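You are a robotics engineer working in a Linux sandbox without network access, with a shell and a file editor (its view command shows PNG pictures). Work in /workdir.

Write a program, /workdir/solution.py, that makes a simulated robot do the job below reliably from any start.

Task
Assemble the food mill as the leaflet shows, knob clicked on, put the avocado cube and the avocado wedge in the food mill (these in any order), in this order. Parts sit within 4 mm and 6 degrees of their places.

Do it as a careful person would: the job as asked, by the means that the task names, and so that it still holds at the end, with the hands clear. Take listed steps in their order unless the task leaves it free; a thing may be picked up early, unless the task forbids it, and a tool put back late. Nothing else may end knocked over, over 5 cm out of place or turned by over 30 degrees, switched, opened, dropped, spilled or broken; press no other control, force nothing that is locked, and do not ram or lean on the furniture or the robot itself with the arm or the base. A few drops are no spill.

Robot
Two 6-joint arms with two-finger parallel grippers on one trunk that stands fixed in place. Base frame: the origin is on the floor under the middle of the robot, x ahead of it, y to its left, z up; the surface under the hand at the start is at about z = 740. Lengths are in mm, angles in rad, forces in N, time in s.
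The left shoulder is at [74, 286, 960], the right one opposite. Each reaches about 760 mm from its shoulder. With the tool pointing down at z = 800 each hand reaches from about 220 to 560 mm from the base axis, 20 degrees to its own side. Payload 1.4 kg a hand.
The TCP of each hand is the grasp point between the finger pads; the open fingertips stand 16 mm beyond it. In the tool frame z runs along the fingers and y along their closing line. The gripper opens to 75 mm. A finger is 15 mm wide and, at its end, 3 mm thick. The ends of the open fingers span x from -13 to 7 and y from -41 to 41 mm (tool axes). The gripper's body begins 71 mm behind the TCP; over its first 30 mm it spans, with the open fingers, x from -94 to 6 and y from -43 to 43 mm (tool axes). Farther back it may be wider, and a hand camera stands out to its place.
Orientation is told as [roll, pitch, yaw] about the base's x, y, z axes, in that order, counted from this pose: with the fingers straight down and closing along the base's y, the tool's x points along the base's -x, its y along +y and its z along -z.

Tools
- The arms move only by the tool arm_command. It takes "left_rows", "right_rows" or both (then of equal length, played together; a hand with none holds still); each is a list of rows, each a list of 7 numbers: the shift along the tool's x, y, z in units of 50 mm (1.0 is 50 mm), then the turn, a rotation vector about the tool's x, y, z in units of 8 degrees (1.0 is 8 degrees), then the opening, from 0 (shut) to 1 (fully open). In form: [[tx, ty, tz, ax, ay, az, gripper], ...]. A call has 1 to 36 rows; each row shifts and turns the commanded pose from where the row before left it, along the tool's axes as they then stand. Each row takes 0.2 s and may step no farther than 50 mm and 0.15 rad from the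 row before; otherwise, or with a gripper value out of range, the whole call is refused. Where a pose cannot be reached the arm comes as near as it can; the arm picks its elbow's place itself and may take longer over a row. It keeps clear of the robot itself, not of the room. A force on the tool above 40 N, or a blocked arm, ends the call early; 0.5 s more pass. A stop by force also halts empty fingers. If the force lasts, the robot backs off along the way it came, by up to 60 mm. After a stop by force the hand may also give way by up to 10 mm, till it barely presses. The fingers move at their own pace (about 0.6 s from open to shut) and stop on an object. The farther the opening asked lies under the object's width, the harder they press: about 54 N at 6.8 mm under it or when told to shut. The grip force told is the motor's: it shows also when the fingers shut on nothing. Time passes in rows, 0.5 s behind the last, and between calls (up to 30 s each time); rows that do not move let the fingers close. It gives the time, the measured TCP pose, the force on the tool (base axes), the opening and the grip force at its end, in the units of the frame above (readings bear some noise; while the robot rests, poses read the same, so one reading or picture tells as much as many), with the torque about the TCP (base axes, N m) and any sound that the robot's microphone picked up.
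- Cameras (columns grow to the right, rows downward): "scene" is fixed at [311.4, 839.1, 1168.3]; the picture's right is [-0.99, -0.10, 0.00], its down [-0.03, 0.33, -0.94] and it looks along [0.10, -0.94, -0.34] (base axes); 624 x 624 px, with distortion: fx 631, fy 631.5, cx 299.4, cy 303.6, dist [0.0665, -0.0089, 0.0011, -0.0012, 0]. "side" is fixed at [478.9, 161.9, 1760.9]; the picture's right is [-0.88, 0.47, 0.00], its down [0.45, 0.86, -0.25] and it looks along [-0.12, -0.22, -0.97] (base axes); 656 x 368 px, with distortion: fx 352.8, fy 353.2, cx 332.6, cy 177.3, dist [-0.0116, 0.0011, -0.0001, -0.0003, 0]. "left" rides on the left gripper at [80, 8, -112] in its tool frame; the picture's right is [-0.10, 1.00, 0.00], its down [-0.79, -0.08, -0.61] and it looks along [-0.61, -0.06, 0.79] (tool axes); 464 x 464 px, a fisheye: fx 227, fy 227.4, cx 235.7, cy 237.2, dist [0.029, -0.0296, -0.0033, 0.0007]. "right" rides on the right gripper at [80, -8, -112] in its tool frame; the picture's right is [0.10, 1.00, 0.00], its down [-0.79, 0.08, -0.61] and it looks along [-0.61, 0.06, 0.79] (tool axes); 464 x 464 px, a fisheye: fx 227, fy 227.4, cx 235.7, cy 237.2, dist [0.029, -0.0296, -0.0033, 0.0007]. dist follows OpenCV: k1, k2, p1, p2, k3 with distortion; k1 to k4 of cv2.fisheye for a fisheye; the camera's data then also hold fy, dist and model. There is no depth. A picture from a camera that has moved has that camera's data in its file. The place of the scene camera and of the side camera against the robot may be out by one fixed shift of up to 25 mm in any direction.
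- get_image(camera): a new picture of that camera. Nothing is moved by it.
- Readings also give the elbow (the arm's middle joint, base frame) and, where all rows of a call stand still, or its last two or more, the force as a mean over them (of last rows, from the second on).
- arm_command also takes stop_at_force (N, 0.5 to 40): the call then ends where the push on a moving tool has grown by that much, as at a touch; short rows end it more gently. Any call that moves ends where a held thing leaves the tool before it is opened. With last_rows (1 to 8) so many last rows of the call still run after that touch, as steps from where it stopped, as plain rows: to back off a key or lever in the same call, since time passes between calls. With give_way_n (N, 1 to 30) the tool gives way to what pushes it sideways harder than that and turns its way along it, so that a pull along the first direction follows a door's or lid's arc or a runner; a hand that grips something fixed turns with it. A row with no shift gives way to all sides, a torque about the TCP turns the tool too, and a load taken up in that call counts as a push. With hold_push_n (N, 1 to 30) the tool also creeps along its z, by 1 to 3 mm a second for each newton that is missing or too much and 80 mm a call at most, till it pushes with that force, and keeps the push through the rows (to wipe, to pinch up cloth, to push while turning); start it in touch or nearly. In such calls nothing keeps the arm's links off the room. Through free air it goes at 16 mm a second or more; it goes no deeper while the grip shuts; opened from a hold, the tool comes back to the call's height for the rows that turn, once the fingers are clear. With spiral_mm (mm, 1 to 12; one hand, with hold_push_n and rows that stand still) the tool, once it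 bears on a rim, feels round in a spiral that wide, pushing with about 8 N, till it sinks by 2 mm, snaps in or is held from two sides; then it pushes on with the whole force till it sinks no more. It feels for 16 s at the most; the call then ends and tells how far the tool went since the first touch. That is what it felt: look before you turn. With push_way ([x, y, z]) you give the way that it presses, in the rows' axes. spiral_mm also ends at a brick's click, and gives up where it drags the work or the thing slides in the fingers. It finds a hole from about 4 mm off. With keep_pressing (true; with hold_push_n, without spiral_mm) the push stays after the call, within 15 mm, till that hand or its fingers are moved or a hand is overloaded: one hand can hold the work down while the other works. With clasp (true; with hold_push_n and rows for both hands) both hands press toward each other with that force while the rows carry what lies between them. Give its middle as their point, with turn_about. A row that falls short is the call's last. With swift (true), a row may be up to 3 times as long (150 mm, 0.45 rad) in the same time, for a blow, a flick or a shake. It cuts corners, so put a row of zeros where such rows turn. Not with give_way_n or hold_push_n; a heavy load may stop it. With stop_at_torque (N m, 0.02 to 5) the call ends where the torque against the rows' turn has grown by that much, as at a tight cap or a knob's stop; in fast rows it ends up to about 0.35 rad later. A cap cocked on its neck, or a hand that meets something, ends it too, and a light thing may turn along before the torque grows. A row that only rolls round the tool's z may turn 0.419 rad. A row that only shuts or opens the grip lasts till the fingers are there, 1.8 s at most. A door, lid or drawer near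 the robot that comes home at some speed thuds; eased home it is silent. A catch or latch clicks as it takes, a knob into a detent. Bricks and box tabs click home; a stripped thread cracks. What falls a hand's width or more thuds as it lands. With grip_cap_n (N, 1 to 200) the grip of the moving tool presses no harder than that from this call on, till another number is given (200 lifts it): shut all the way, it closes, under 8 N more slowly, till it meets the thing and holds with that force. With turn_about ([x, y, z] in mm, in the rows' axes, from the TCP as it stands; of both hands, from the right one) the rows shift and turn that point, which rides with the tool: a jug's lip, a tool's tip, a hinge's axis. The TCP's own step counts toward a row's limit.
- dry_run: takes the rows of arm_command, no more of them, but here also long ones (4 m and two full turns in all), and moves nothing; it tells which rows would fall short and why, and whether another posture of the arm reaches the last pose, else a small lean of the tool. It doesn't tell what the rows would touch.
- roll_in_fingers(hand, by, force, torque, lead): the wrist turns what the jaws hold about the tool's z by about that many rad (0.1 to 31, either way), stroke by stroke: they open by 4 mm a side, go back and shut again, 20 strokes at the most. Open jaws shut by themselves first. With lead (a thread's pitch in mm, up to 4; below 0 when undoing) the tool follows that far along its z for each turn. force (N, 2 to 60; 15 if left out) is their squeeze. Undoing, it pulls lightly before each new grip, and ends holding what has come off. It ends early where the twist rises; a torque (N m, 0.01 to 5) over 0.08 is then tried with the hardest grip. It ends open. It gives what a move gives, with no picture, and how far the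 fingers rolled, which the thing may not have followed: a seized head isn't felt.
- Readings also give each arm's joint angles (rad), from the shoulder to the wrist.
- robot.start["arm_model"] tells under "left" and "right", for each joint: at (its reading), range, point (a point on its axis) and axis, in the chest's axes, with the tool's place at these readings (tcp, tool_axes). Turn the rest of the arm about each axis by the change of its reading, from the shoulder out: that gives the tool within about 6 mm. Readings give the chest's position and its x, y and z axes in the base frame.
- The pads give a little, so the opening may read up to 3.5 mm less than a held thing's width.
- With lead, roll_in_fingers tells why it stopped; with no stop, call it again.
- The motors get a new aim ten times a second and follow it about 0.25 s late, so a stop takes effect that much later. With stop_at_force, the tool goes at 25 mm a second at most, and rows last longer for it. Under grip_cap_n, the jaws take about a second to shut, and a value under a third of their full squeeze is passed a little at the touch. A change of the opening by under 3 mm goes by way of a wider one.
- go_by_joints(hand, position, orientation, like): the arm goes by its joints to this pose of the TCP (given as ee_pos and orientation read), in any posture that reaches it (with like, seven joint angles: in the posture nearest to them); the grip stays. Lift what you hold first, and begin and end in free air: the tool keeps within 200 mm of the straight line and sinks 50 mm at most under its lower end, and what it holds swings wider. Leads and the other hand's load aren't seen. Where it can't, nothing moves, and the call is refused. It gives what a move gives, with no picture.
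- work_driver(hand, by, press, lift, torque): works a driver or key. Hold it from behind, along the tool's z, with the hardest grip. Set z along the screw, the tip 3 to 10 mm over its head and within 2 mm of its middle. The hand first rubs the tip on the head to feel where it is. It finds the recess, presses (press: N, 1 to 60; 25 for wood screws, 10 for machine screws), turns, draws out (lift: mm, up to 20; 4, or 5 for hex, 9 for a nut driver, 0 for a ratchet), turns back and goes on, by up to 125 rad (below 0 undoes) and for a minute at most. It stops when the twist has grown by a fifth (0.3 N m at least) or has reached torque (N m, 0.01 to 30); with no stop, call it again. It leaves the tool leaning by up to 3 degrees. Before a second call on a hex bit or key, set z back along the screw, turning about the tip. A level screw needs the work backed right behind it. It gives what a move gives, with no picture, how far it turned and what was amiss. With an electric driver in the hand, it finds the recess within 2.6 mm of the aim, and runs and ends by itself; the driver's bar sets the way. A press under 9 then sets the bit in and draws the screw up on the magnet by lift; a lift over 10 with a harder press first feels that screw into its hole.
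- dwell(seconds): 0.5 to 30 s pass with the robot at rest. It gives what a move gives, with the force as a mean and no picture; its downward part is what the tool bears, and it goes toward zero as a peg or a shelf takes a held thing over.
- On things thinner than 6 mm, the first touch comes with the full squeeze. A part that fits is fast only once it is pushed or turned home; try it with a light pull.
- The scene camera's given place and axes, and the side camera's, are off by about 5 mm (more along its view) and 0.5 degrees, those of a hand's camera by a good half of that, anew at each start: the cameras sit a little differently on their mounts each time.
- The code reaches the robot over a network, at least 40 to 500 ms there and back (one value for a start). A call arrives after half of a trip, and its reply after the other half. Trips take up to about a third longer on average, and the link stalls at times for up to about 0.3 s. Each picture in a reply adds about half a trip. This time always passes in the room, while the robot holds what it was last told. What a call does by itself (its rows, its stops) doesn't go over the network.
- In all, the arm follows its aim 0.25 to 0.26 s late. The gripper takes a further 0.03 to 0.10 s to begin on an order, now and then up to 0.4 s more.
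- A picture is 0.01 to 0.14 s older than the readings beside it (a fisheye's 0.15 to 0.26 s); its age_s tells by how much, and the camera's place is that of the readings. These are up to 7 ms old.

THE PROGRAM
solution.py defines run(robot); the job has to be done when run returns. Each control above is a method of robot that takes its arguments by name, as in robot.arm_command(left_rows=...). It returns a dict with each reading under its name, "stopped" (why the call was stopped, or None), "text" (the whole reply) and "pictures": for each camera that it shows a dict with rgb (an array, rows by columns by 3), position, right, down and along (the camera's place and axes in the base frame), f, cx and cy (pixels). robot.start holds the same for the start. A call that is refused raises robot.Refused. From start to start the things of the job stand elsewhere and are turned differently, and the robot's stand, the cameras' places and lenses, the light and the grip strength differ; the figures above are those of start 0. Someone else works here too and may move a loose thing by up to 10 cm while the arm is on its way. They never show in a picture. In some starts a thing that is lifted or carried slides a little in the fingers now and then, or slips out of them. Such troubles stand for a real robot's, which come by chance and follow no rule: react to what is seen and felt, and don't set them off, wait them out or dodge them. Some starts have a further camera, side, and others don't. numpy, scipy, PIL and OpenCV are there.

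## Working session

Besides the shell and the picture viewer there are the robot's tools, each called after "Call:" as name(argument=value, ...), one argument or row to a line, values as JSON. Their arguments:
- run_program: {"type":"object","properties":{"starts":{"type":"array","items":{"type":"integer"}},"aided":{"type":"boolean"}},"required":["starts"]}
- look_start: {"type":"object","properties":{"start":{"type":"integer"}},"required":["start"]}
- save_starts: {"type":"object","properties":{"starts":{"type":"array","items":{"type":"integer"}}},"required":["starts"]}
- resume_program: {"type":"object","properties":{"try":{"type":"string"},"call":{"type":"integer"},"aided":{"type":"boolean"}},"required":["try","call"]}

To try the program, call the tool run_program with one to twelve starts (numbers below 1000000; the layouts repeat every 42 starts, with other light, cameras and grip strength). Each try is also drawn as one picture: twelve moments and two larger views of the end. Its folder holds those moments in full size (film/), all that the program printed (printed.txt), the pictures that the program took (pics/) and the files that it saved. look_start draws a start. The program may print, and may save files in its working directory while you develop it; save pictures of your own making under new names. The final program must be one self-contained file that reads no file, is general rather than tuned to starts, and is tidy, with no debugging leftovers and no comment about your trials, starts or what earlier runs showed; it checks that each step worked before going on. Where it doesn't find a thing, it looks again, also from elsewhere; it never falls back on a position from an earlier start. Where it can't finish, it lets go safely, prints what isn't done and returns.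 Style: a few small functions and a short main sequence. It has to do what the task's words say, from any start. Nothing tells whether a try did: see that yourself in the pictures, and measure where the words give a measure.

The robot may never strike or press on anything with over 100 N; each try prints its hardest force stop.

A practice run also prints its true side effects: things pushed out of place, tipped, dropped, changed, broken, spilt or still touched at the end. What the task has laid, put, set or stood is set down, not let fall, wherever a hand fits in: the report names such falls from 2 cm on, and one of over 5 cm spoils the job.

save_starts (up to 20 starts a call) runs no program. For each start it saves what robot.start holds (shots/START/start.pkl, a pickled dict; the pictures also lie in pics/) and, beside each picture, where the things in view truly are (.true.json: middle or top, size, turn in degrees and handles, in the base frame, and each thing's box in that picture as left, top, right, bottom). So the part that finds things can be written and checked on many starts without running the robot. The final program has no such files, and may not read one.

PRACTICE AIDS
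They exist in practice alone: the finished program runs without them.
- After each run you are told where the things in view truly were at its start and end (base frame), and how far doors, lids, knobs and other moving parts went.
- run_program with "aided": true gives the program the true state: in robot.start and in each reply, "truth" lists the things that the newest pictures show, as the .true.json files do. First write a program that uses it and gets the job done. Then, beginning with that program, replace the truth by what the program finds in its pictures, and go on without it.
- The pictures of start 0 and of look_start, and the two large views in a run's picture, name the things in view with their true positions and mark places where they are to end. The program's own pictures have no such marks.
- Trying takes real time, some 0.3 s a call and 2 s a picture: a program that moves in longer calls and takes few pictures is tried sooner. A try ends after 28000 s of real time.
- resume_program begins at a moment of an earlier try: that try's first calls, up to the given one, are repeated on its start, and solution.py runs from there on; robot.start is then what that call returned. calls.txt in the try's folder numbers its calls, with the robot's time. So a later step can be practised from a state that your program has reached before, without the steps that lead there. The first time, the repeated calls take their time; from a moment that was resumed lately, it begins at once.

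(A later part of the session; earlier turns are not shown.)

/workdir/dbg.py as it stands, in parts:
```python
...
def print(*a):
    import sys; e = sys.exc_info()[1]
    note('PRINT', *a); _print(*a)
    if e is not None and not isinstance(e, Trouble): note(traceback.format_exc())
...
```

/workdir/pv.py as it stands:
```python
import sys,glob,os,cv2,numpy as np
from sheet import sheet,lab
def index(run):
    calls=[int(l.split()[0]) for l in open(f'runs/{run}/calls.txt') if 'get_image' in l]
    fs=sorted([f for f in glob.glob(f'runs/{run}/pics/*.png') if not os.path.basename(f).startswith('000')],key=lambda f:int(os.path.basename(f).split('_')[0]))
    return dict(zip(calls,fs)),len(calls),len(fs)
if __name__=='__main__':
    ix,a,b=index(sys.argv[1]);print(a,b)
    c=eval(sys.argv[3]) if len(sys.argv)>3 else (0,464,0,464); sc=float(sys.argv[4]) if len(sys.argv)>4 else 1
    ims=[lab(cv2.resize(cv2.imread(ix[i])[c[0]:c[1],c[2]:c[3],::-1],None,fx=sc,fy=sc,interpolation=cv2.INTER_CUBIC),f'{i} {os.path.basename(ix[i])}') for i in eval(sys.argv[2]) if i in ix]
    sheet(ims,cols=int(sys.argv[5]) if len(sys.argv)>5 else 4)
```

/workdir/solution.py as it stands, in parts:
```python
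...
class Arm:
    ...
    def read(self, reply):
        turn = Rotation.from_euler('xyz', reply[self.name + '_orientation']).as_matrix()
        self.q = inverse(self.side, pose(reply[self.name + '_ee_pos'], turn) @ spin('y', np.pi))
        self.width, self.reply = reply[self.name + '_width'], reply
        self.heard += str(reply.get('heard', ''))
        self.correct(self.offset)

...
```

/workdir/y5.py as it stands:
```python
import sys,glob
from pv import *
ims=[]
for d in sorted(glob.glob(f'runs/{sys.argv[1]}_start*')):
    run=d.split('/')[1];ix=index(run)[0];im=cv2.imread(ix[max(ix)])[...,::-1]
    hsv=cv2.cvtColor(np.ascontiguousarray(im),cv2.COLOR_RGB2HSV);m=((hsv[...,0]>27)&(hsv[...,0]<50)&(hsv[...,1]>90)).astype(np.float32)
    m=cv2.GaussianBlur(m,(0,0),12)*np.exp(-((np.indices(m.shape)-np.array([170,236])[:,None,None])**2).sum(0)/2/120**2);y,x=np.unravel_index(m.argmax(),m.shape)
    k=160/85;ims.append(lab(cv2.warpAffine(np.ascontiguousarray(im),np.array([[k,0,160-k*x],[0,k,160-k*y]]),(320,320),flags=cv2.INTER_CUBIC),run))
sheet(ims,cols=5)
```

View /workdir/v/a.png

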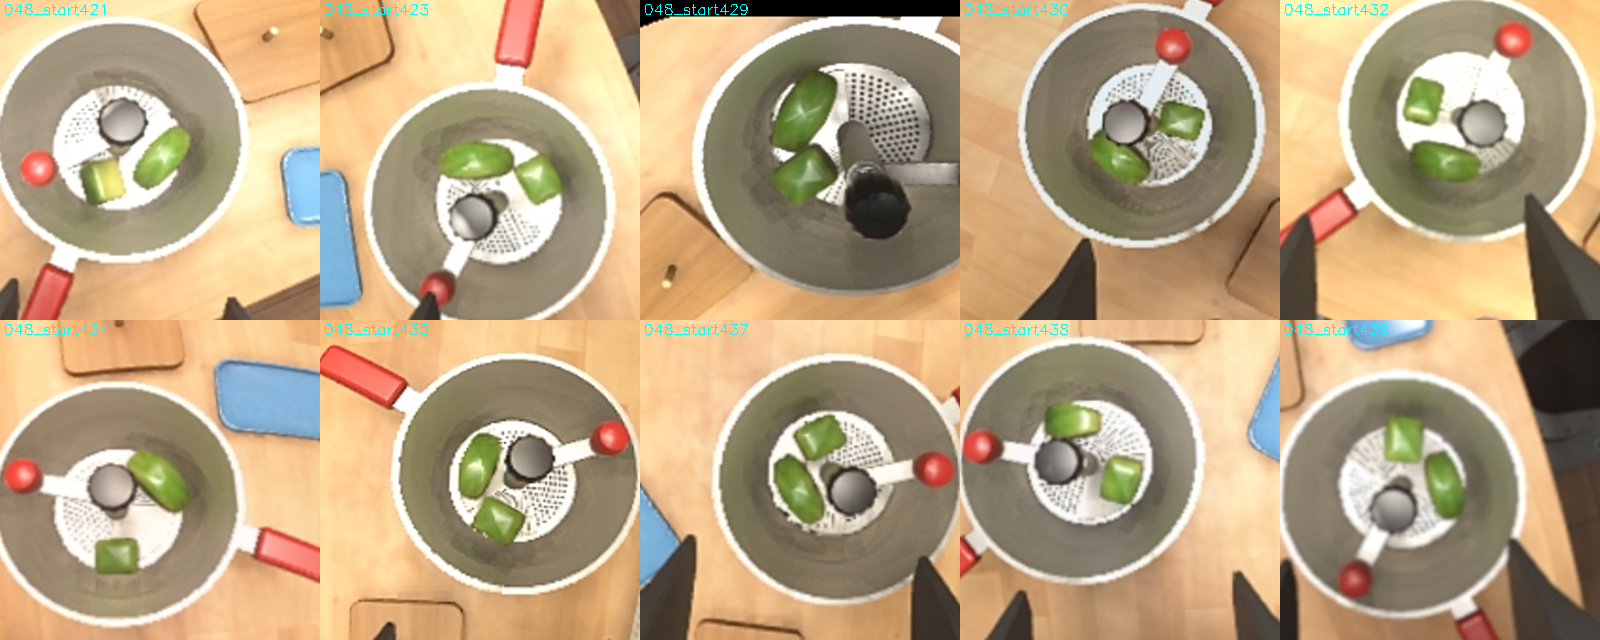

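Call:
run_program(
  starts=[441,442,446,450,452,454,456,457,460,461],
)

```text
start 441: the program ran to its end; ended at 867 s after 474 calls; force stops 0; side effects: none; picture: runs/049_start441/film.png
truly, at the start (base frame, mm): yellow pudding basin middle [497.0, -39.0, 776.0], turned -83.0 degrees; mill hopper middle [406.0, 194.0, 774.0], turned 55.0 degrees; sieve disc middle [607.0, -199.0, 793.0], turned -111.0 degrees; crank paddle middle [461.0, -228.0, 800.0], turned 0.0 degrees; coil spring middle [363.0, -85.0, 750.0], turned -110.0 degrees; lock knob middle [317.0, -328.0, 749.0], turned -103.0 degrees; avocado cube middle [330.0, -165.0, 756.0], turned 115.0 degrees; food mill top [384.0, 163.0, 765.0], turned -35.0 degrees; avocado wedge middle [300.0, -115.0, 756.0], turned 127.0 degrees; blue tasting dish middle [315.0, -140.0, 744.0], turned 121.0 degrees; oak peg board middle [451.0, -256.0, 757.0], turned -90.0 degrees; condensed milk tin middle [347.0, -425.0, 773.0], turned -90.0 degrees; sprinkles jar middle [432.0, -425.0, 777.0], turned -90.0 degrees; chocolate tub middle [557.0, -347.0, 767.0], turned -90.0 degrees; vanilla bottle middle [510.0, -433.0, 781.0], turned -90.0 degrees; wafer box middle [590.0, -433.0, 780.0], turned -90.0 degrees
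truly, at the end (base frame, mm): yellow pudding basin middle [497.0, -40.0, 776.0], turned -82.0 degrees; mill hopper middle [529.0, -21.0, 810.0], turned 31.0 degrees; sieve disc middle [497.0, -40.0, 833.0], turned -71.0 degrees; crank paddle middle [503.0, -35.0, 834.0], turned 44.0 degrees; coil spring middle [497.0, -41.0, 865.0], turned -71.0 degrees; lock knob middle [497.0, -40.0, 885.0], turned -13.0 degrees; avocado cube middle [483.0, -11.0, 797.0], turned 120.0 degrees; food mill top [496.0, -40.0, 802.0], turned -59.0 degrees; avocado wedge middle [464.0, -50.0, 804.0], turned 23.0 degrees; condensed milk tin middle [347.0, -425.0, 773.0], turned -90.0 degrees; sprinkles jar middle [432.0, -425.0, 777.0], turned -90.0 degrees; brown carton left bottom flap middle [360.0, -565.0, 748.0], turned to 0.0 degrees (shut 90.0, open 0.0); vanilla bottle middle [510.0, -433.0, 781.0], turned -90.0 degrees; oak peg board middle [448.0, -256.0, 757.0], turned -89.0 degrees; brown carton front bottom flap middle [356.0, -590.0, 742.0], turned to 0.0 degrees (shut 90.0, open 0.0); brown carton left wall middle [450.0, -565.0, 748.0], turned to 2.0 degrees (shut 90.0, open 0.0)
truly, parts that move: brown carton left bottom flap turns from 90 (shut) to 0 (open) degrees: 0 at the start, 0 to 0 on the way, 0 at the end; brown carton front bottom flap turns from 90 (shut) to 0 (open) degrees: 0 at the start, 0 to 0 on the way, 0 at the end; brown carton left wall turns from 90 (shut) to 0 (open) degrees: 2 at the start, 2 to 2 on the way, 2 at the end; brown carton left top flap turns from 90 (shut) to 0 (open) degrees: 0 at the start, 0 to 0 on the way, 0 at the end
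Trouble: the mill is not where it was.
Trouble: the disc is not where it was.
The mill is assembled and both pieces of avocado are in it.

start 442: the program ran to its end; ended at 644 s after 386 calls; force stops 0; side effects: none; picture: runs/049_start442/film.png
truly, at the start (base frame, mm): yellow pudding basin middle [510.0, -53.0, 776.0], turned -87.0 degrees; mill hopper middle [458.0, 142.0, 774.0], turned -176.0 degrees; sieve disc middle [630.0, -190.0, 793.0], turned -90.0 degrees; crank paddle middle [498.0, -218.0, 800.0], turned 15.0 degrees; coil spring middle [392.0, -125.0, 750.0], turned 122.0 degrees; lock knob middle [335.0, -60.0, 749.0], turned 13.0 degrees; avocado cube middle [373.0, -203.0, 756.0], turned -105.0 degrees; food mill top [496.0, 145.0, 765.0], turned 94.0 degrees; avocado wedge middle [363.0, -260.0, 756.0], turned -93.0 degrees; blue tasting dish middle [368.0, -232.0, 744.0], turned -99.0 degrees; condensed milk tin middle [397.0, -425.0, 773.0], turned -90.0 degrees; oak peg board middle [496.0, -248.0, 757.0], turned -75.0 degrees; sprinkles jar middle [482.0, -425.0, 777.0], turned -90.0 degrees; vanilla bottle middle [560.0, -433.0, 781.0], turned -90.0 degrees; chocolate tub middle [607.0, -347.0, 767.0], turned -90.0 degrees; brown carton left bottom flap middle [410.0, -565.0, 748.0], turned to 0.0 degrees (shut 90.0, open 0.0)
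truly, at the end (base frame, mm): yellow pudding basin middle [510.0, -53.0, 776.0], turned -86.0 degrees; mill hopper middle [490.0, -21.0, 810.0], turned 121.0 degrees; sieve disc middle [510.0, -53.0, 833.0], turned -74.0 degrees; crank paddle middle [516.0, -48.0, 834.0], turned 42.0 degrees; coil spring middle [510.0, -53.0, 865.0], turned 120.0 degrees; lock knob middle [510.0, -53.0, 885.0], turned -47.0 degrees; avocado cube middle [499.0, -23.0, 800.0], turned -123.0 degrees; food mill top [510.0, -54.0, 802.0], turned 31.0 degrees; avocado wedge middle [485.0, -68.0, 805.0], turned -148.0 degrees; condensed milk tin middle [397.0, -425.0, 773.0], turned -90.0 degrees; sprinkles jar middle [482.0, -425.0, 777.0], turned -90.0 degrees; blue tasting dish middle [368.0, -232.0, 744.0], turned -99.0 degrees; brown carton left bottom flap middle [410.0, -565.0, 748.0], turned to 0.0 degrees (shut 90.0, open 0.0); brown carton front bottom flap middle [406.0, -590.0, 742.0], turned to 0.0 degrees (shut 90.0, open 0.0); vanilla bottle middle [560.0, -433.0, 781.0], turned -90.0 degrees; oak peg board middle [492.0, -248.0, 757.0], turned -73.0 degrees
truly, parts that move: brown carton left bottom flap turns from 90 (shut) to 0 (open) degrees: 0 at the start, 0 to 0 on the way, 0 at the end; brown carton front bottom flap turns from 90 (shut) to 0 (open) degrees: 0 at the start, 0 to 0 on the way, 0 at the end; brown carton left wall turns from 90 (shut) to 0 (open) degrees: 2 at the start, 2 to 2 on the way, 2 at the end
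The mill is assembled and both pieces of avocado are in it.

start 446: the program ran to its end; ended at 715 s after 453 calls; force stops 0; side effects: none; picture: runs/049_start446/film.png
truly, at the start (base frame, mm): yellow pudding basin middle [503.0, 19.0, 776.0], turned -91.0 degrees; mill hopper middle [436.0, 208.0, 774.0], turned -178.0 degrees; sieve disc middle [607.0, -128.0, 793.0], turned -77.0 degrees; crank paddle middle [442.0, -173.0, 800.0], turned 15.0 degrees; coil spring middle [476.0, -315.0, 750.0], turned -104.0 degrees; lock knob middle [321.0, -130.0, 749.0], turned 55.0 degrees; avocado cube middle [352.0, -23.0, 756.0], turned 75.0 degrees; food mill top [474.0, 209.0, 765.0], turned 92.0 degrees; avocado wedge middle [361.0, 34.0, 756.0], turned 87.0 degrees; blue tasting dish middle [356.0, 5.0, 744.0], turned 81.0 degrees; oak peg board middle [439.0, -202.0, 757.0], turned -75.0 degrees; condensed milk tin middle [347.0, -375.0, 773.0], turned -90.0 degrees; sprinkles jar middle [432.0, -375.0, 777.0], turned -90.0 degrees; chocolate tub middle [557.0, -297.0, 767.0], turned -90.0 degrees
truly, at the end (base frame, mm): yellow pudding basin middle [503.0, 19.0, 776.0], turned -91.0 degrees; mill hopper middle [491.0, 55.0, 810.0], turned 109.0 degrees; sieve disc middle [505.0, 19.0, 833.0], turned -61.0 degrees; crank paddle middle [510.0, 25.0, 834.0], turned 50.0 degrees; coil spring middle [505.0, 19.0, 865.0], turned -25.0 degrees; lock knob middle [505.0, 19.0, 885.0], turned 89.0 degrees; avocado cube middle [500.0, -15.0, 809.0], turned 76.0 degrees; food mill top [504.0, 19.0, 802.0], turned 19.0 degrees; avocado wedge middle [476.0, 22.0, 802.0], turned 168.0 degrees; condensed milk tin middle [347.0, -375.0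, 773.0], turned -90.0 degrees; sprinkles jar middle [432.0, -375.0, 777.0], turned -90.0 degrees; brown carton left bottom flap middle [360.0, -515.0, 748.0], turned to 0.0 degrees (shut 90.0, open 0.0); brown carton front bottom flap middle [356.0, -540.0, 742.0], turned to 0.0 degrees (shut 90.0, open 0.0); vanilla bottle middle [510.0, -383.0, 781.0], turned -90.0 degrees; brown carton left wall middle [450.0, -515.0, 748.0], turned to 2.0 degrees (shut 90.0, open 0.0); brown carton middle [450.0, -540.0, 742.0], turned -90.0 degrees
truly, parts that move: brown carton left bottom flap turns from 90 (shut) to 0 (open) degrees: 0 at the start, 0 to 0 on the way, 0 at the end; brown carton front bottom flap turns from 90 (shut) to 0 (open) degrees: 0 at the start, 0 to 0 on the way, 0 at the end; brown carton left wall turns from 90 (shut) to 0 (open) degrees: 2 at the start, 2 to 2 on the way, 2 at the end; brown carton left top flap turns from 90 (shut) to 0 (open) degrees: 0 at the start, 0 to 0 on the way, 0 at the end
The mill is assembled and both pieces of avocado are in it.

start 450: the program ran to its end; ended at 678 s after 415 calls; force stops 0; side effects: none; picture: runs/049_start450/film.png
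truly, at the start (base frame, mm): yellow pudding basin middle [520.0, 11.0, 776.0], turned -6.0 degrees; mill hopper middle [410.0, 320.0, 774.0], turned 73.0 degrees; sieve disc middle [580.0, -150.0, 793.0], turned -79.0 degrees; crank paddle middle [315.0, 14.0, 767.0], turned -114.0 degrees; coil spring middle [248.0, -242.0, 750.0], turned -155.0 degrees; lock knob middle [344.0, -294.0, 749.0], turned -166.0 degrees; avocado cube middle [329.0, -71.0, 756.0], turned 71.0 degrees; food mill top [398.0, 284.0, 765.0], turned -17.0 degrees; avocado wedge middle [342.0, -14.0, 756.0], turned 83.0 degrees; blue tasting dish middle [336.0, -43.0, 744.0], turned 77.0 degrees; oak peg board middle [450.0, -172.0, 757.0], turned -90.0 degrees; condensed milk tin middle [347.0, -375.0, 773.0], turned -90.0 degrees; sprinkles jar middle [432.0, -375.0, 777.0], turned -90.0 degrees; chocolate tub middle [557.0, -297.0, 767.0], turned -90.0 degrees; vanilla bottle middle [510.0, -383.0, 781.0], turned -90.0 degrees; wafer box middle [590.0, -383.0, 780.0], turned -90.0 degrees
truly, at the end (base frame, mm): yellow pudding basin middle [520.0, 11.0, 776.0], turned -6.0 degrees; mill hopper middle [497.0, -18.0, 810.0], turned -129.0 degrees; sieve disc middle [521.0, 13.0, 833.0], turned -65.0 degrees; crank paddle middle [528.0, 15.0, 834.0], turned 14.0 degrees; coil spring middle [521.0, 12.0, 865.0], turned -102.0 degrees; lock knob middle [521.0, 13.0, 885.0], turned -84.0 degrees; avocado cube middle [496.0, -13.0, 809.0], turned 39.0 degrees; food mill top [520.0, 12.0, 802.0], turned 141.0 degrees; avocado wedge middle [500.0, 33.0, 802.0], turned 138.0 degrees; condensed milk tin middle [347.0, -375.0, 773.0], turned -90.0 degrees; sprinkles jar middle [432.0,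 -375.0, 777.0], turned -90.0 degrees; brown carton left bottom flap middle [360.0, -515.0, 748.0], turned to 0.0 degrees (shut 90.0, open 0.0); brown carton front bottom flap middle [356.0, -540.0, 742.0], turned to 0.0 degrees (shut 90.0, open 0.0); vanilla bottle middle [510.0, -383.0, 781.0], turned -90.0 degrees; brown carton left wall middle [450.0, -515.0, 748.0], turned to 2.0 degrees (shut 90.0, open 0.0); brown carton middle [450.0, -540.0, 742.0], turned -90.0 degrees
truly, parts that move: brown carton left bottom flap turns from 90 (shut) to 0 (open) degrees: 0 at the start, 0 to 0 on the way, 0 at the end; brown carton front bottom flap turns from 90 (shut) to 0 (open) degrees: 0 at the start, 0 to 0 on the way, 0 at the end; brown carton left wall turns from 90 (shut) to 0 (open) degrees: 2 at the start, 2 to 2 on the way, 2 at the end; brown carton left top flap turns from 90 (shut) to 0 (open) degrees: 0 at the start, 0 to 0 on the way, 0 at the end
The mill is assembled and both pieces of avocado are in it.

start 452: the program ran to its end; ended at 698 s after 370 calls; force stops 0; side effects: none; picture: runs/049_start452/film.png
truly, at the start (base frame, mm): yellow pudding basin middle [358.0, 19.0, 776.0], turned 106.0 degrees; mill hopper middle [478.0, 270.0, 774.0], turned 97.0 degrees; sieve disc middle [568.0, -15.0, 793.0], turned -87.0 degrees; crank paddle middle [532.0, -138.0, 800.0], turned 0.0 degrees; coil spring middle [482.0, 25.0, 750.0], turned 43.0 degrees; lock knob middle [481.0, -295.0, 749.0], turned 82.0 degrees; avocado cube middle [372.0, -176.0, 756.0], turned -120.0 degrees; food mill top [483.0, 232.0, 765.0], turned 7.0 degrees; avocado wedge middle [348.0, -229.0, 756.0], turned -108.0 degrees;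 blue tasting dish middle [360.0, -202.0, 744.0], turned -114.0 degrees; condensed milk tin middle [347.0, -375.0, 773.0], turned -90.0 degrees; oak peg board middle [522.0, -166.0, 757.0], turned -90.0 degrees; sprinkles jar middle [432.0, -375.0, 777.0], turned -90.0 degrees; chocolate tub middle [557.0, -297.0, 767.0], turned -90.0 degrees; vanilla bottle middle [510.0, -383.0, 781.0], turned -90.0 degrees; wafer box middle [590.0, -383.0, 780.0], turned -90.0 degrees
truly, at the end (base frame, mm): yellow pudding basin middle [358.0, 19.0, 776.0], turned 106.0 degrees; mill hopper middle [320.0, 20.0, 810.0], turned 179.0 degrees; sieve disc middle [359.0, 20.0, 833.0], turned -111.0 degrees; crank paddle middle [361.0, 28.0, 834.0], turned 79.0 degrees; coil spring middle [360.0, 19.0, 865.0], turned 79.0 degrees; lock knob middle [359.0, 20.0, 885.0], turned -168.0 degrees; avocado cube middle [332.0, 34.0, 801.0], turned -110.0 degrees; food mill top [358.0, 19.0, 802.0], turned 89.0 degrees; avocado wedge middle [346.0, -7.0, 805.0], turned -101.0 degrees; condensed milk tin middle [347.0, -375.0, 773.0], turned -90.0 degrees; sprinkles jar middle [432.0, -375.0, 777.0], turned -90.0 degrees; brown carton left bottom flap middle [360.0, -515.0, 748.0], turned to 0.0 degrees (shut 90.0, open 0.0); brown carton front bottom flap middle [356.0, -540.0, 742.0], turned to 0.0 degrees (shut 90.0, open 0.0); vanilla bottle middle [510.0, -383.0, 781.0], turned -90.0 degrees; brown carton left wall middle [450.0, -515.0, 748.0], turned to 2.0 degrees (shut 90.0, open 0.0); blue tasting dish middle [360.0, -202.0, 744.0], turned -114.0 degrees
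truly, parts that move: brown carton left bottom flap turns from 90 (shut) to 0 (open) degrees: 0 at the start, 0 to 0 on the way, 0 at the end; brown carton front bottom flap turns from 90 (shut) to 0 (open) degrees: 0 at the start, 0 to 0 on the way, 0 at the end; brown carton left wall turns from 90 (shut) to 0 (open) degrees: 2 at the start, 2 to 2 on the way, 2 at the end; brown carton left top flap turns from 90 (shut) to 0 (open) degrees: 0 at the start, 0 to 0 on the way, 0 at the end
The mill is assembled and both pieces of avocado are in it.

start 454: the program ran to its end; ended at 795 s after 436 calls; force stops 0; side effects: none; picture: runs/049_start454/film.png
truly, at the start (base frame, mm): yellow pudding basin middle [415.0, -40.0, 776.0], turned -90.0 degrees; mill hopper middle [369.0, 173.0, 774.0], turned -169.0 degrees; sieve disc middle [530.0, -218.0, 793.0], turned -89.0 degrees; crank paddle middle [368.0, -144.0, 771.0], turned -144.0 degrees; coil spring middle [311.0, -26.0, 750.0], turned 80.0 degrees; lock knob middle [518.0, -24.0, 749.0], turned -38.0 degrees; avocado cube middle [255.0, -122.0, 756.0], turned -67.0 degrees; food mill top [406.0, 180.0, 765.0], turned 101.0 degrees; avocado wedge middle [283.0, -172.0, 756.0], turned -55.0 degrees; blue tasting dish middle [269.0, -147.0, 744.0], turned -61.0 degrees; oak peg board middle [400.0, -222.0, 757.0], turned -90.0 degrees; condensed milk tin middle [297.0, -425.0, 773.0], turned -90.0 degrees; sprinkles jar middle [382.0, -425.0, 777.0], turned -90.0 degrees; chocolate tub middle [507.0, -347.0, 767.0], turned -90.0 degrees; vanilla bottle middle [460.0, -433.0, 781.0], turned -90.0 degrees; wafer box middle [540.0, -433.0, 780.0], turned -90.0 degrees
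truly, at the end (base frame, mm): yellow pudding basin middle [415.0, -40.0, 776.0], turned -89.0 degrees; mill hopper middle [407.0, -2.0, 810.0], turned 102.0 degrees; sieve disc middle [414.0, -38.0, 833.0], turned -66.0 degrees; crank paddle middle [422.0, -35.0, 834.0], turned 23.0 degrees; coil spring middle [415.0, -38.0, 865.0], turned 42.0 degrees; lock knob middle [414.0, -38.0, 885.0], turned 82.0 degrees; avocado cube middle [414.0, -12.0, 797.0], turned -74.0 degrees; food mill top [415.0, -40.0, 802.0], turned 12.0 degrees; avocado wedge middle [385.0, -37.0, 804.0], turned 16.0 degrees; condensed milk tin middle [297.0, -425.0, 773.0], turned -90.0 degrees; sprinkles jar middle [382.0, -425.0, 777.0], turned -90.0 degrees; vanilla bottle middle [460.0, -433.0, 781.0], turned -90.0 degrees; brown carton left bottom flap middle [310.0, -565.0, 748.0], turned to 0.0 degrees (shut 90.0, open 0.0); brown carton left wall middle [400.0, -565.0, 748.0], turned to 2.0 degrees (shut 90.0, open 0.0); chocolate tub middle [507.0, -347.0, 767.0], turned -90.0 degrees; brown carton front bottom flap middle [306.0, -590.0, 742.0], turned to 0.0 degrees (shut 90.0, open 0.0)
truly, parts that move: brown carton left bottom flap turns from 90 (shut) to 0 (open) degrees: 0 at the start, 0 to 0 on the way, 0 at the end; brown carton left wall turns from 90 (shut) to 0 (open) degrees: 2 at the start, 2 to 2 on the way, 2 at the end; brown carton front bottom flap turns from 90 (shut) to 0 (open) degrees: 0 at the start, 0 to 0 on the way, 0 at the end; brown carton left top flap turns from 90 (shut) to 0 (open) degrees: 0 at the start, 0 to 0 on the way, 0 at the end; brown carton front top flap turns from 90 (shut) to 0 (open) degrees: 0 at the start, 0 to 0 on the way, 0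 at the end
Trouble: the left arm stopped: stopped in row 10 (left hand): the held thing left the tool; the commanded pose is now the measured one.
The mill is assembled and both pieces of avocado are in it.

start 456: the program ran to its end; ended at 632 s after 390 calls; force stops 0; side effects: none; picture: runs/049_start456/film.png
truly, at the start (base frame, mm): yellow pudding basin middle [354.0, 123.0, 776.0], turned 17.0 degrees; mill hopper middle [380.0, 331.0, 774.0], turned -170.0 degrees; sieve disc middle [530.0, -90.0, 793.0], turned -90.0 degrees; crank paddle middle [333.0, -113.0, 771.0], turned -74.0 degrees; coil spring middle [501.0, -201.0, 750.0], turned -89.0 degrees; lock knob middle [533.0, -165.0, 749.0], turned 139.0 degrees; avocado cube middle [274.0, -108.0, 756.0], turned 102.0 degrees; food mill top [417.0, 337.0, 765.0], turned 100.0 degrees; avocado wedge middle [255.0, -53.0, 756.0], turned 114.0 degrees; brown carton left bottom flap middle [310.0, -465.0, 748.0], turned to 0.0 degrees (shut 90.0, open 0.0); condensed milk tin middle [297.0, -325.0, 773.0], turned -90.0 degrees; brown carton front bottom flap middle [306.0, -490.0, 742.0], turned to 0.0 degrees (shut 90.0, open 0.0); sprinkles jar middle [382.0, -325.0, 777.0], turned -90.0 degrees; brown carton left wall middle [400.0, -465.0, 748.0], turned to 2.0 degrees (shut 90.0, open 0.0); brown carton middle [400.0, -490.0, 742.0], turned -90.0 degrees; blue tasting dish middle [264.0, -80.0, 744.0], turned 108.0 degrees
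truly, at the end (base frame, mm): yellow pudding basin middle [354.0, 124.0, 776.0], turned 16.0 degrees; mill hopper middle [317.0, 119.0, 810.0], turned -172.0 degrees; sieve disc middle [356.0, 125.0, 833.0], turned -57.0 degrees; crank paddle middle [365.0, 124.0, 834.0], turned -4.0 degrees; coil spring middle [357.0, 124.0, 865.0], turned -21.0 degrees; lock knob middle [356.0, 125.0, 885.0], turned -150.0 degrees; avocado cube middle [324.0, 96.0, 811.0], turned 43.0 degrees; food mill top [355.0, 124.0, 802.0], turned 98.0 degrees; avocado wedge middle [330.0, 138.0, 804.0], turned 157.0 degrees; condensed milk tin middle [297.0, -325.0, 773.0], turned -90.0 degrees; sprinkles jar middle [382.0, -325.0, 777.0], turned -90.0 degrees; brown carton left bottom flap middle [310.0, -465.0, 748.0], turned to 0.0 degrees (shut 90.0, open 0.0); brown carton front bottom flap middle [306.0, -490.0, 742.0], turned to 0.0 degrees (shut 90.0, open 0.0); brown carton left wall middle [400.0, -465.0, 748.0], turned to 2.0 degrees (shut 90.0, open 0.0); vanilla bottle middle [460.0, -333.0, 781.0], turned -90.0 degrees; brown carton left top flap middle [490.0, -465.0, 748.0], turned to 0.0 degrees (shut 90.0, open 0.0)
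truly, parts that move: brown carton left bottom flap turns from 90 (shut) to 0 (open) degrees: 0 at the start, 0 to 0 on the way, 0 at the end; brown carton front bottom flap turns from 90 (shut) to 0 (open) degrees: 0 at the start, 0 to 0 on the way, 0 at the end; brown carton left wall turns from 90 (shut) to 0 (open) degrees: 2 at the start, 2 to 2 on the way, 2 at the end; brown carton left top flap turns from 90 (shut) to 0 (open) degrees: 0 at the start, 0 to 0 on the way, 0 at the end; brown carton front top flap turns from 90 (shut) to 0 (open) degrees: 0 at the start, 0 to 0 on the way, 0 at the end
The mill is assembled and both pieces of avocado are in it.

start 457: the program ran to its end; ended at 663 s after 361 calls; force stops 0; side effects: none; picture: runs/049_start457/film.png
truly, at the start (base frame, mm): yellow pudding basin middle [370.0, -73.0, 776.0], turned -86.0 degrees; mill hopper middle [328.0, 148.0, 774.0], turned 99.0 degrees; sieve disc middle [540.0, -292.0, 793.0], turned -92.0 degrees; crank paddle middle [446.0, -247.0, 773.0], turned 69.0 degrees; coil spring middle [553.0, -113.0, 750.0], turned 164.0 degrees; lock knob middle [516.0, -117.0, 749.0], turned -167.0 degrees; avocado cube middle [241.0, -264.0, 756.0], turned -94.0 degrees; food mill top [334.0, 110.0, 765.0], turned 9.0 degrees; avocado wedge middle [243.0, -322.0, 756.0], turned -82.0 degrees; blue tasting dish middle [242.0, -293.0, 744.0], turned -88.0 degrees; oak peg board middle [395.0, -269.0, 757.0], turned -93.0 degrees; condensed milk tin middle [297.0, -475.0, 773.0], turned -90.0 degrees; sprinkles jar middle [382.0, -475.0, 777.0], turned -90.0 degrees; chocolate tub middle [507.0, -397.0, 767.0], turned -90.0 degrees; vanilla bottle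 middle [460.0, -483.0, 781.0], turned -90.0 degrees; wafer box middle [540.0, -483.0, 780.0], turned -90.0 degrees
truly, at the end (base frame, mm): yellow pudding basin middle [371.0, -73.0, 776.0], turned -86.0 degrees; mill hopper middle [346.0, -44.0, 810.0], turned 130.0 degrees; sieve disc middle [370.0, -72.0, 833.0], turned -58.0 degrees; crank paddle middle [371.0, -63.0, 834.0], turned 78.0 degrees; coil spring middle [369.0, -72.0, 865.0], turned 127.0 degrees; lock knob middle [370.0, -72.0, 885.0], turned 148.0 degrees; avocado cube middle [377.0, -103.0, 809.0], turned -7.0 degrees; food mill top [371.0, -73.0, 802.0], turned 40.0 degrees; avocado wedge middle [340.0, -83.0, 802.0], turned 25.0 degrees; condensed milk tin middle [297.0, -475.0, 773.0], turned -90.0 degrees; sprinkles jar middle [382.0, -475.0, 777.0], turned -90.0 degrees; blue tasting dish middle [242.0, -293.0, 744.0], turned -88.0 degrees; vanilla bottle middle [460.0, -483.0, 781.0], turned -90.0 degrees; oak peg board middle [395.0, -269.0, 757.0], turned -93.0 degrees; can lid middle [430.0, 520.0, 752.0], turned -90.0 degrees; chocolate tub middle [507.0, -397.0, 767.0], turned -90.0 degrees
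truly, parts that move: brown carton left bottom flap turns from 90 (shut) to 0 (open) degrees: 0 at the start, 0 to 0 on the way, 0 at the end
The mill is assembled and both pieces of avocado are in it.

start 460: the program ran to its end; ended at 647 s after 362 calls; force stops 0; side effects: none; picture: runs/049_start460/film.png
truly, at the start (base frame, mm): yellow pudding basin middle [415.0, -90.0, 776.0], turned -90.0 degrees; mill hopper middle [409.0, 80.0, 774.0], turned -180.0 degrees; sieve disc middle [539.0, -288.0, 793.0], turned -168.0 degrees; crank paddle middle [374.0, -263.0, 800.0], turned -2.0 degrees; coil spring middle [309.0, -66.0, 750.0], turned -158.0 degrees; lock knob middle [522.0, -87.0, 749.0], turned 134.0 degrees; avocado cube middle [281.0, -128.0, 756.0], turned 110.0 degrees; food mill top [447.0, 80.0, 765.0], turned 90.0 degrees; avocado wedge middle [256.0, -76.0, 756.0], turned 122.0 degrees; oak peg board middle [363.0, -291.0, 757.0], turned -92.0 degrees; blue tasting dish middle [268.0, -102.0, 744.0], turned 116.0 degrees; condensed milk tin middle [297.0, -475.0, 773.0], turned -90.0 degrees; sprinkles jar middle [382.0, -475.0, 777.0], turned -90.0 degrees; chocolate tub middle [507.0, -397.0, 767.0], turned -90.0 degrees; vanilla bottle middle [460.0, -483.0, 781.0], turned -90.0 degrees; wafer box middle [540.0, -483.0, 780.0], turned -90.0 degrees
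truly, at the end (base frame, mm): yellow pudding basin middle [415.0, -90.0, 776.0], turned -90.0 degrees; mill hopper middle [414.0, -53.0, 810.0], turned 91.0 degrees; sieve disc middle [416.0, -90.0, 833.0], turned -137.0 degrees; crank paddle middle [422.0, -85.0, 834.0], turned 42.0 degrees; coil spring middle [417.0, -91.0, 865.0], turned -161.0 degrees; lock knob middle [416.0, -90.0, 885.0], turned -10.0 degrees; avocado cube middle [392.0, -122.0, 810.0], turned 64.0 degrees; food mill top [415.0, -91.0, 802.0], turned 1.0 degrees; avocado wedge middle [387.0, -80.0, 802.0], turned 175.0 degrees; condensed milk tin middle [297.0, -475.0, 773.0], turned -90.0 degrees; sprinkles jar middle [382.0, -475.0, 777.0], turned -90.0 degrees; oak peg board middle [362.0, -291.0, 757.0], turned -91.0 degrees; vanilla bottle middle [460.0, -483.0, 781.0], turned -90.0 degrees; can lid middle [430.0, 520.0, 752.0], turned -90.0 degrees; chocolate tub middle [507.0, -397.0, 767.0], turned -90.0 degrees; churn bridge middle [505.0, 433.0, 759.0], turned 0.0 degrees
truly, parts that move: brown carton left bottom flap turns from 90 (shut) to 0 (open) degrees: 0 at the start, 0 to 0 on the way, 0 at the end; brown carton left wall turns from 90 (shut) to 0 (open) degrees: 2 at the start, 2 to 2 on the way, 2 at the end
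The mill is assembled and both pieces of avocado are in it.

start 461: the program ran to its end; ended at 785 s after 412 calls; force stops 0; side effects: none; picture: runs/049_start461/film.png
truly, at the start (base frame, mm): yellow pudding basin middle [491.0, -19.0, 776.0], turned -90.0 degrees; mill hopper middle [396.0, 234.0, 774.0], turned -127.0 degrees; sieve disc middle [587.0, -159.0, 793.0], turned -97.0 degrees; crank paddle middle [454.0, -184.0, 800.0], turned 1.0 degrees; coil spring middle [497.0, -357.0, 750.0], turned -21.0 degrees; lock knob middle [298.0, -114.0, 749.0], turned 95.0 degrees; avocado cube middle [332.0, -285.0, 756.0], turned 81.0 degrees; food mill top [418.0, 265.0, 765.0], turned 143.0 degrees; avocado wedge middle [335.0, -227.0, 756.0], turned 93.0 degrees; blue tasting dish middle [334.0, -256.0, 744.0], turned 87.0 degrees; condensed milk tin middle [347.0, -425.0, 773.0], turned -90.0 degrees; oak peg board middle [444.0, -212.0, 757.0], turned -89.0 degrees; sprinkles jar middle [432.0, -425.0, 777.0], turned -90.0 degrees; vanilla bottle middle [510.0, -433.0, 781.0], turned -90.0 degrees; chocolate tub middle [557.0, -347.0, 767.0], turned -90.0 degrees; wafer box middle [590.0, -433.0, 780.0], turned -90.0 degrees
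truly, at the end (base frame, mm): yellow pudding basin middle [492.0, -19.0, 776.0], turned -89.0 degrees; mill hopper middle [457.0, -6.0, 810.0], turned 161.0 degrees; sieve disc middle [493.0, -17.0, 833.0], turned -79.0 degrees; crank paddle middle [501.0, -16.0, 834.0], turned 12.0 degrees; coil spring middle [493.0, -18.0, 865.0], turned 23.0 degrees; lock knob middle [493.0, -17.0, 885.0], turned 44.0 degrees; avocado cube middle [472.0, -1.0, 802.0], turned 101.0 degrees; food mill top [493.0, -18.0, 802.0], turned 71.0 degrees; avocado wedge middle [465.0, -36.0, 809.0], turned 37.0 degrees; condensed milk tin middle [347.0, -425.0, 773.0], turned -90.0 degrees; sprinkles jar middle [432.0, -425.0, 777.0], turned -90.0 degrees; blue tasting dish middle [332.0, -256.0, 744.0], turned 88.0 degrees; brown carton left bottom flap middle [360.0, -565.0, 748.0], turned to 0.0 degrees (shut 90.0, open 0.0); vanilla bottle middle [510.0, -433.0, 781.0], turned -90.0 degrees; brown carton front bottom flap middle [356.0, -590.0, 742.0], turned to 0.0 degrees (shut 90.0, open 0.0); brown carton left wall middle [450.0, -565.0, 748.0], turned to 2.0 degrees (shut 90.0, open 0.0)
truly, parts that move: brown carton left bottom flap turns from 90 (shut) to 0 (open) degrees: 0 at the start, 0 to 0 on the way, 0 at the end; brown carton front bottom flap turns from 90 (shut) to 0 (open) degrees: 0 at the start, 0 to 0 on the way, 0 at the end; brown carton left wall turns from 90 (shut) to 0 (open) degrees: 2 at the start, 2 to 2 on the way, 2 at the end; brown carton left top flap turns from 90 (shut) to 0 (open) degrees: 0 at the start, 0 to 0 on the way, 0 at the end
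The mill is assembled and both pieces of avocado are in it.
```

```bash
cd /workdir && cmp solution.py sol_048.py && echo same && python3 -c "import ast;ast.parse(open('solution.py').read());print('ok')" && wc -l solution.py && grep -nE "open\(|pickle|truth|imwrite|\.save\(" solution.py; python3 y5.py 049; ls -la v/a.png
```

```text
same
ok
1734 solution.py
-rw-r--r-- 1 agent agent 1344125 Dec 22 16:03 v/a.png
```

View /workdir/v/a.png

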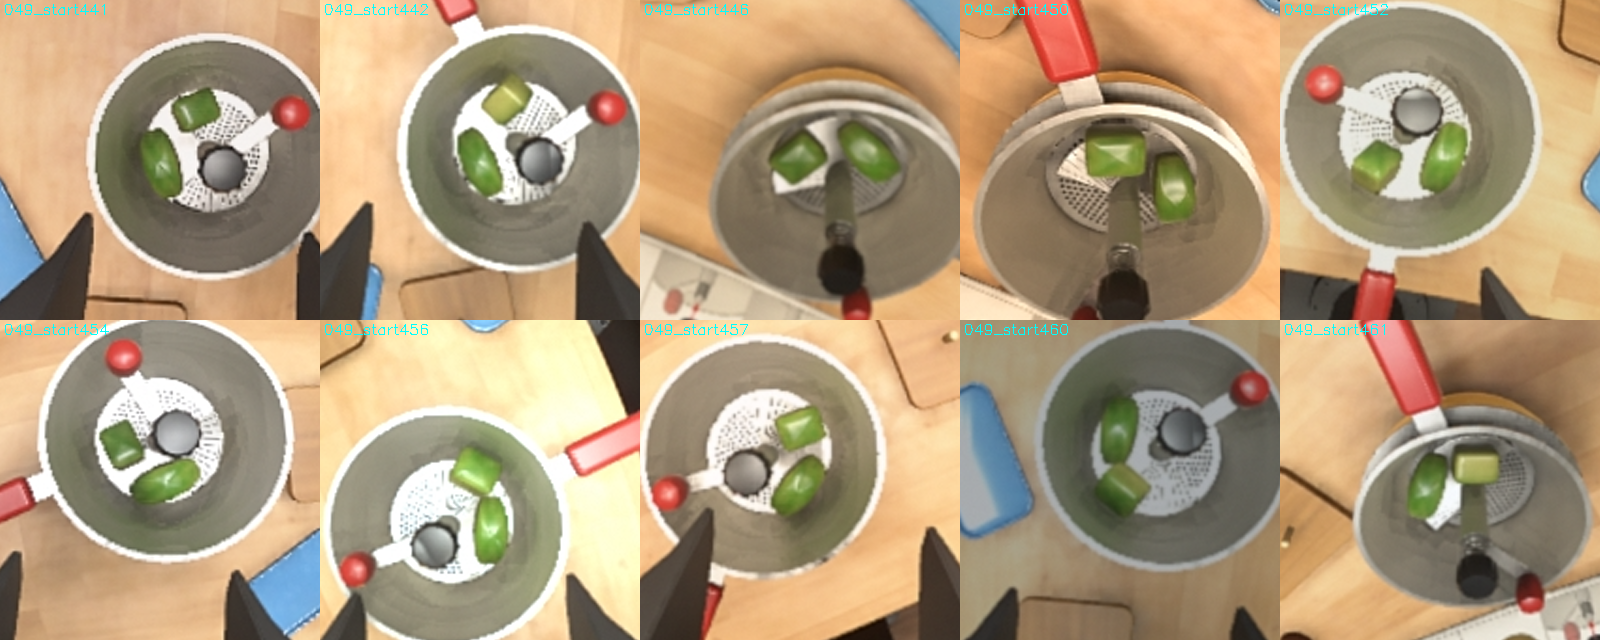

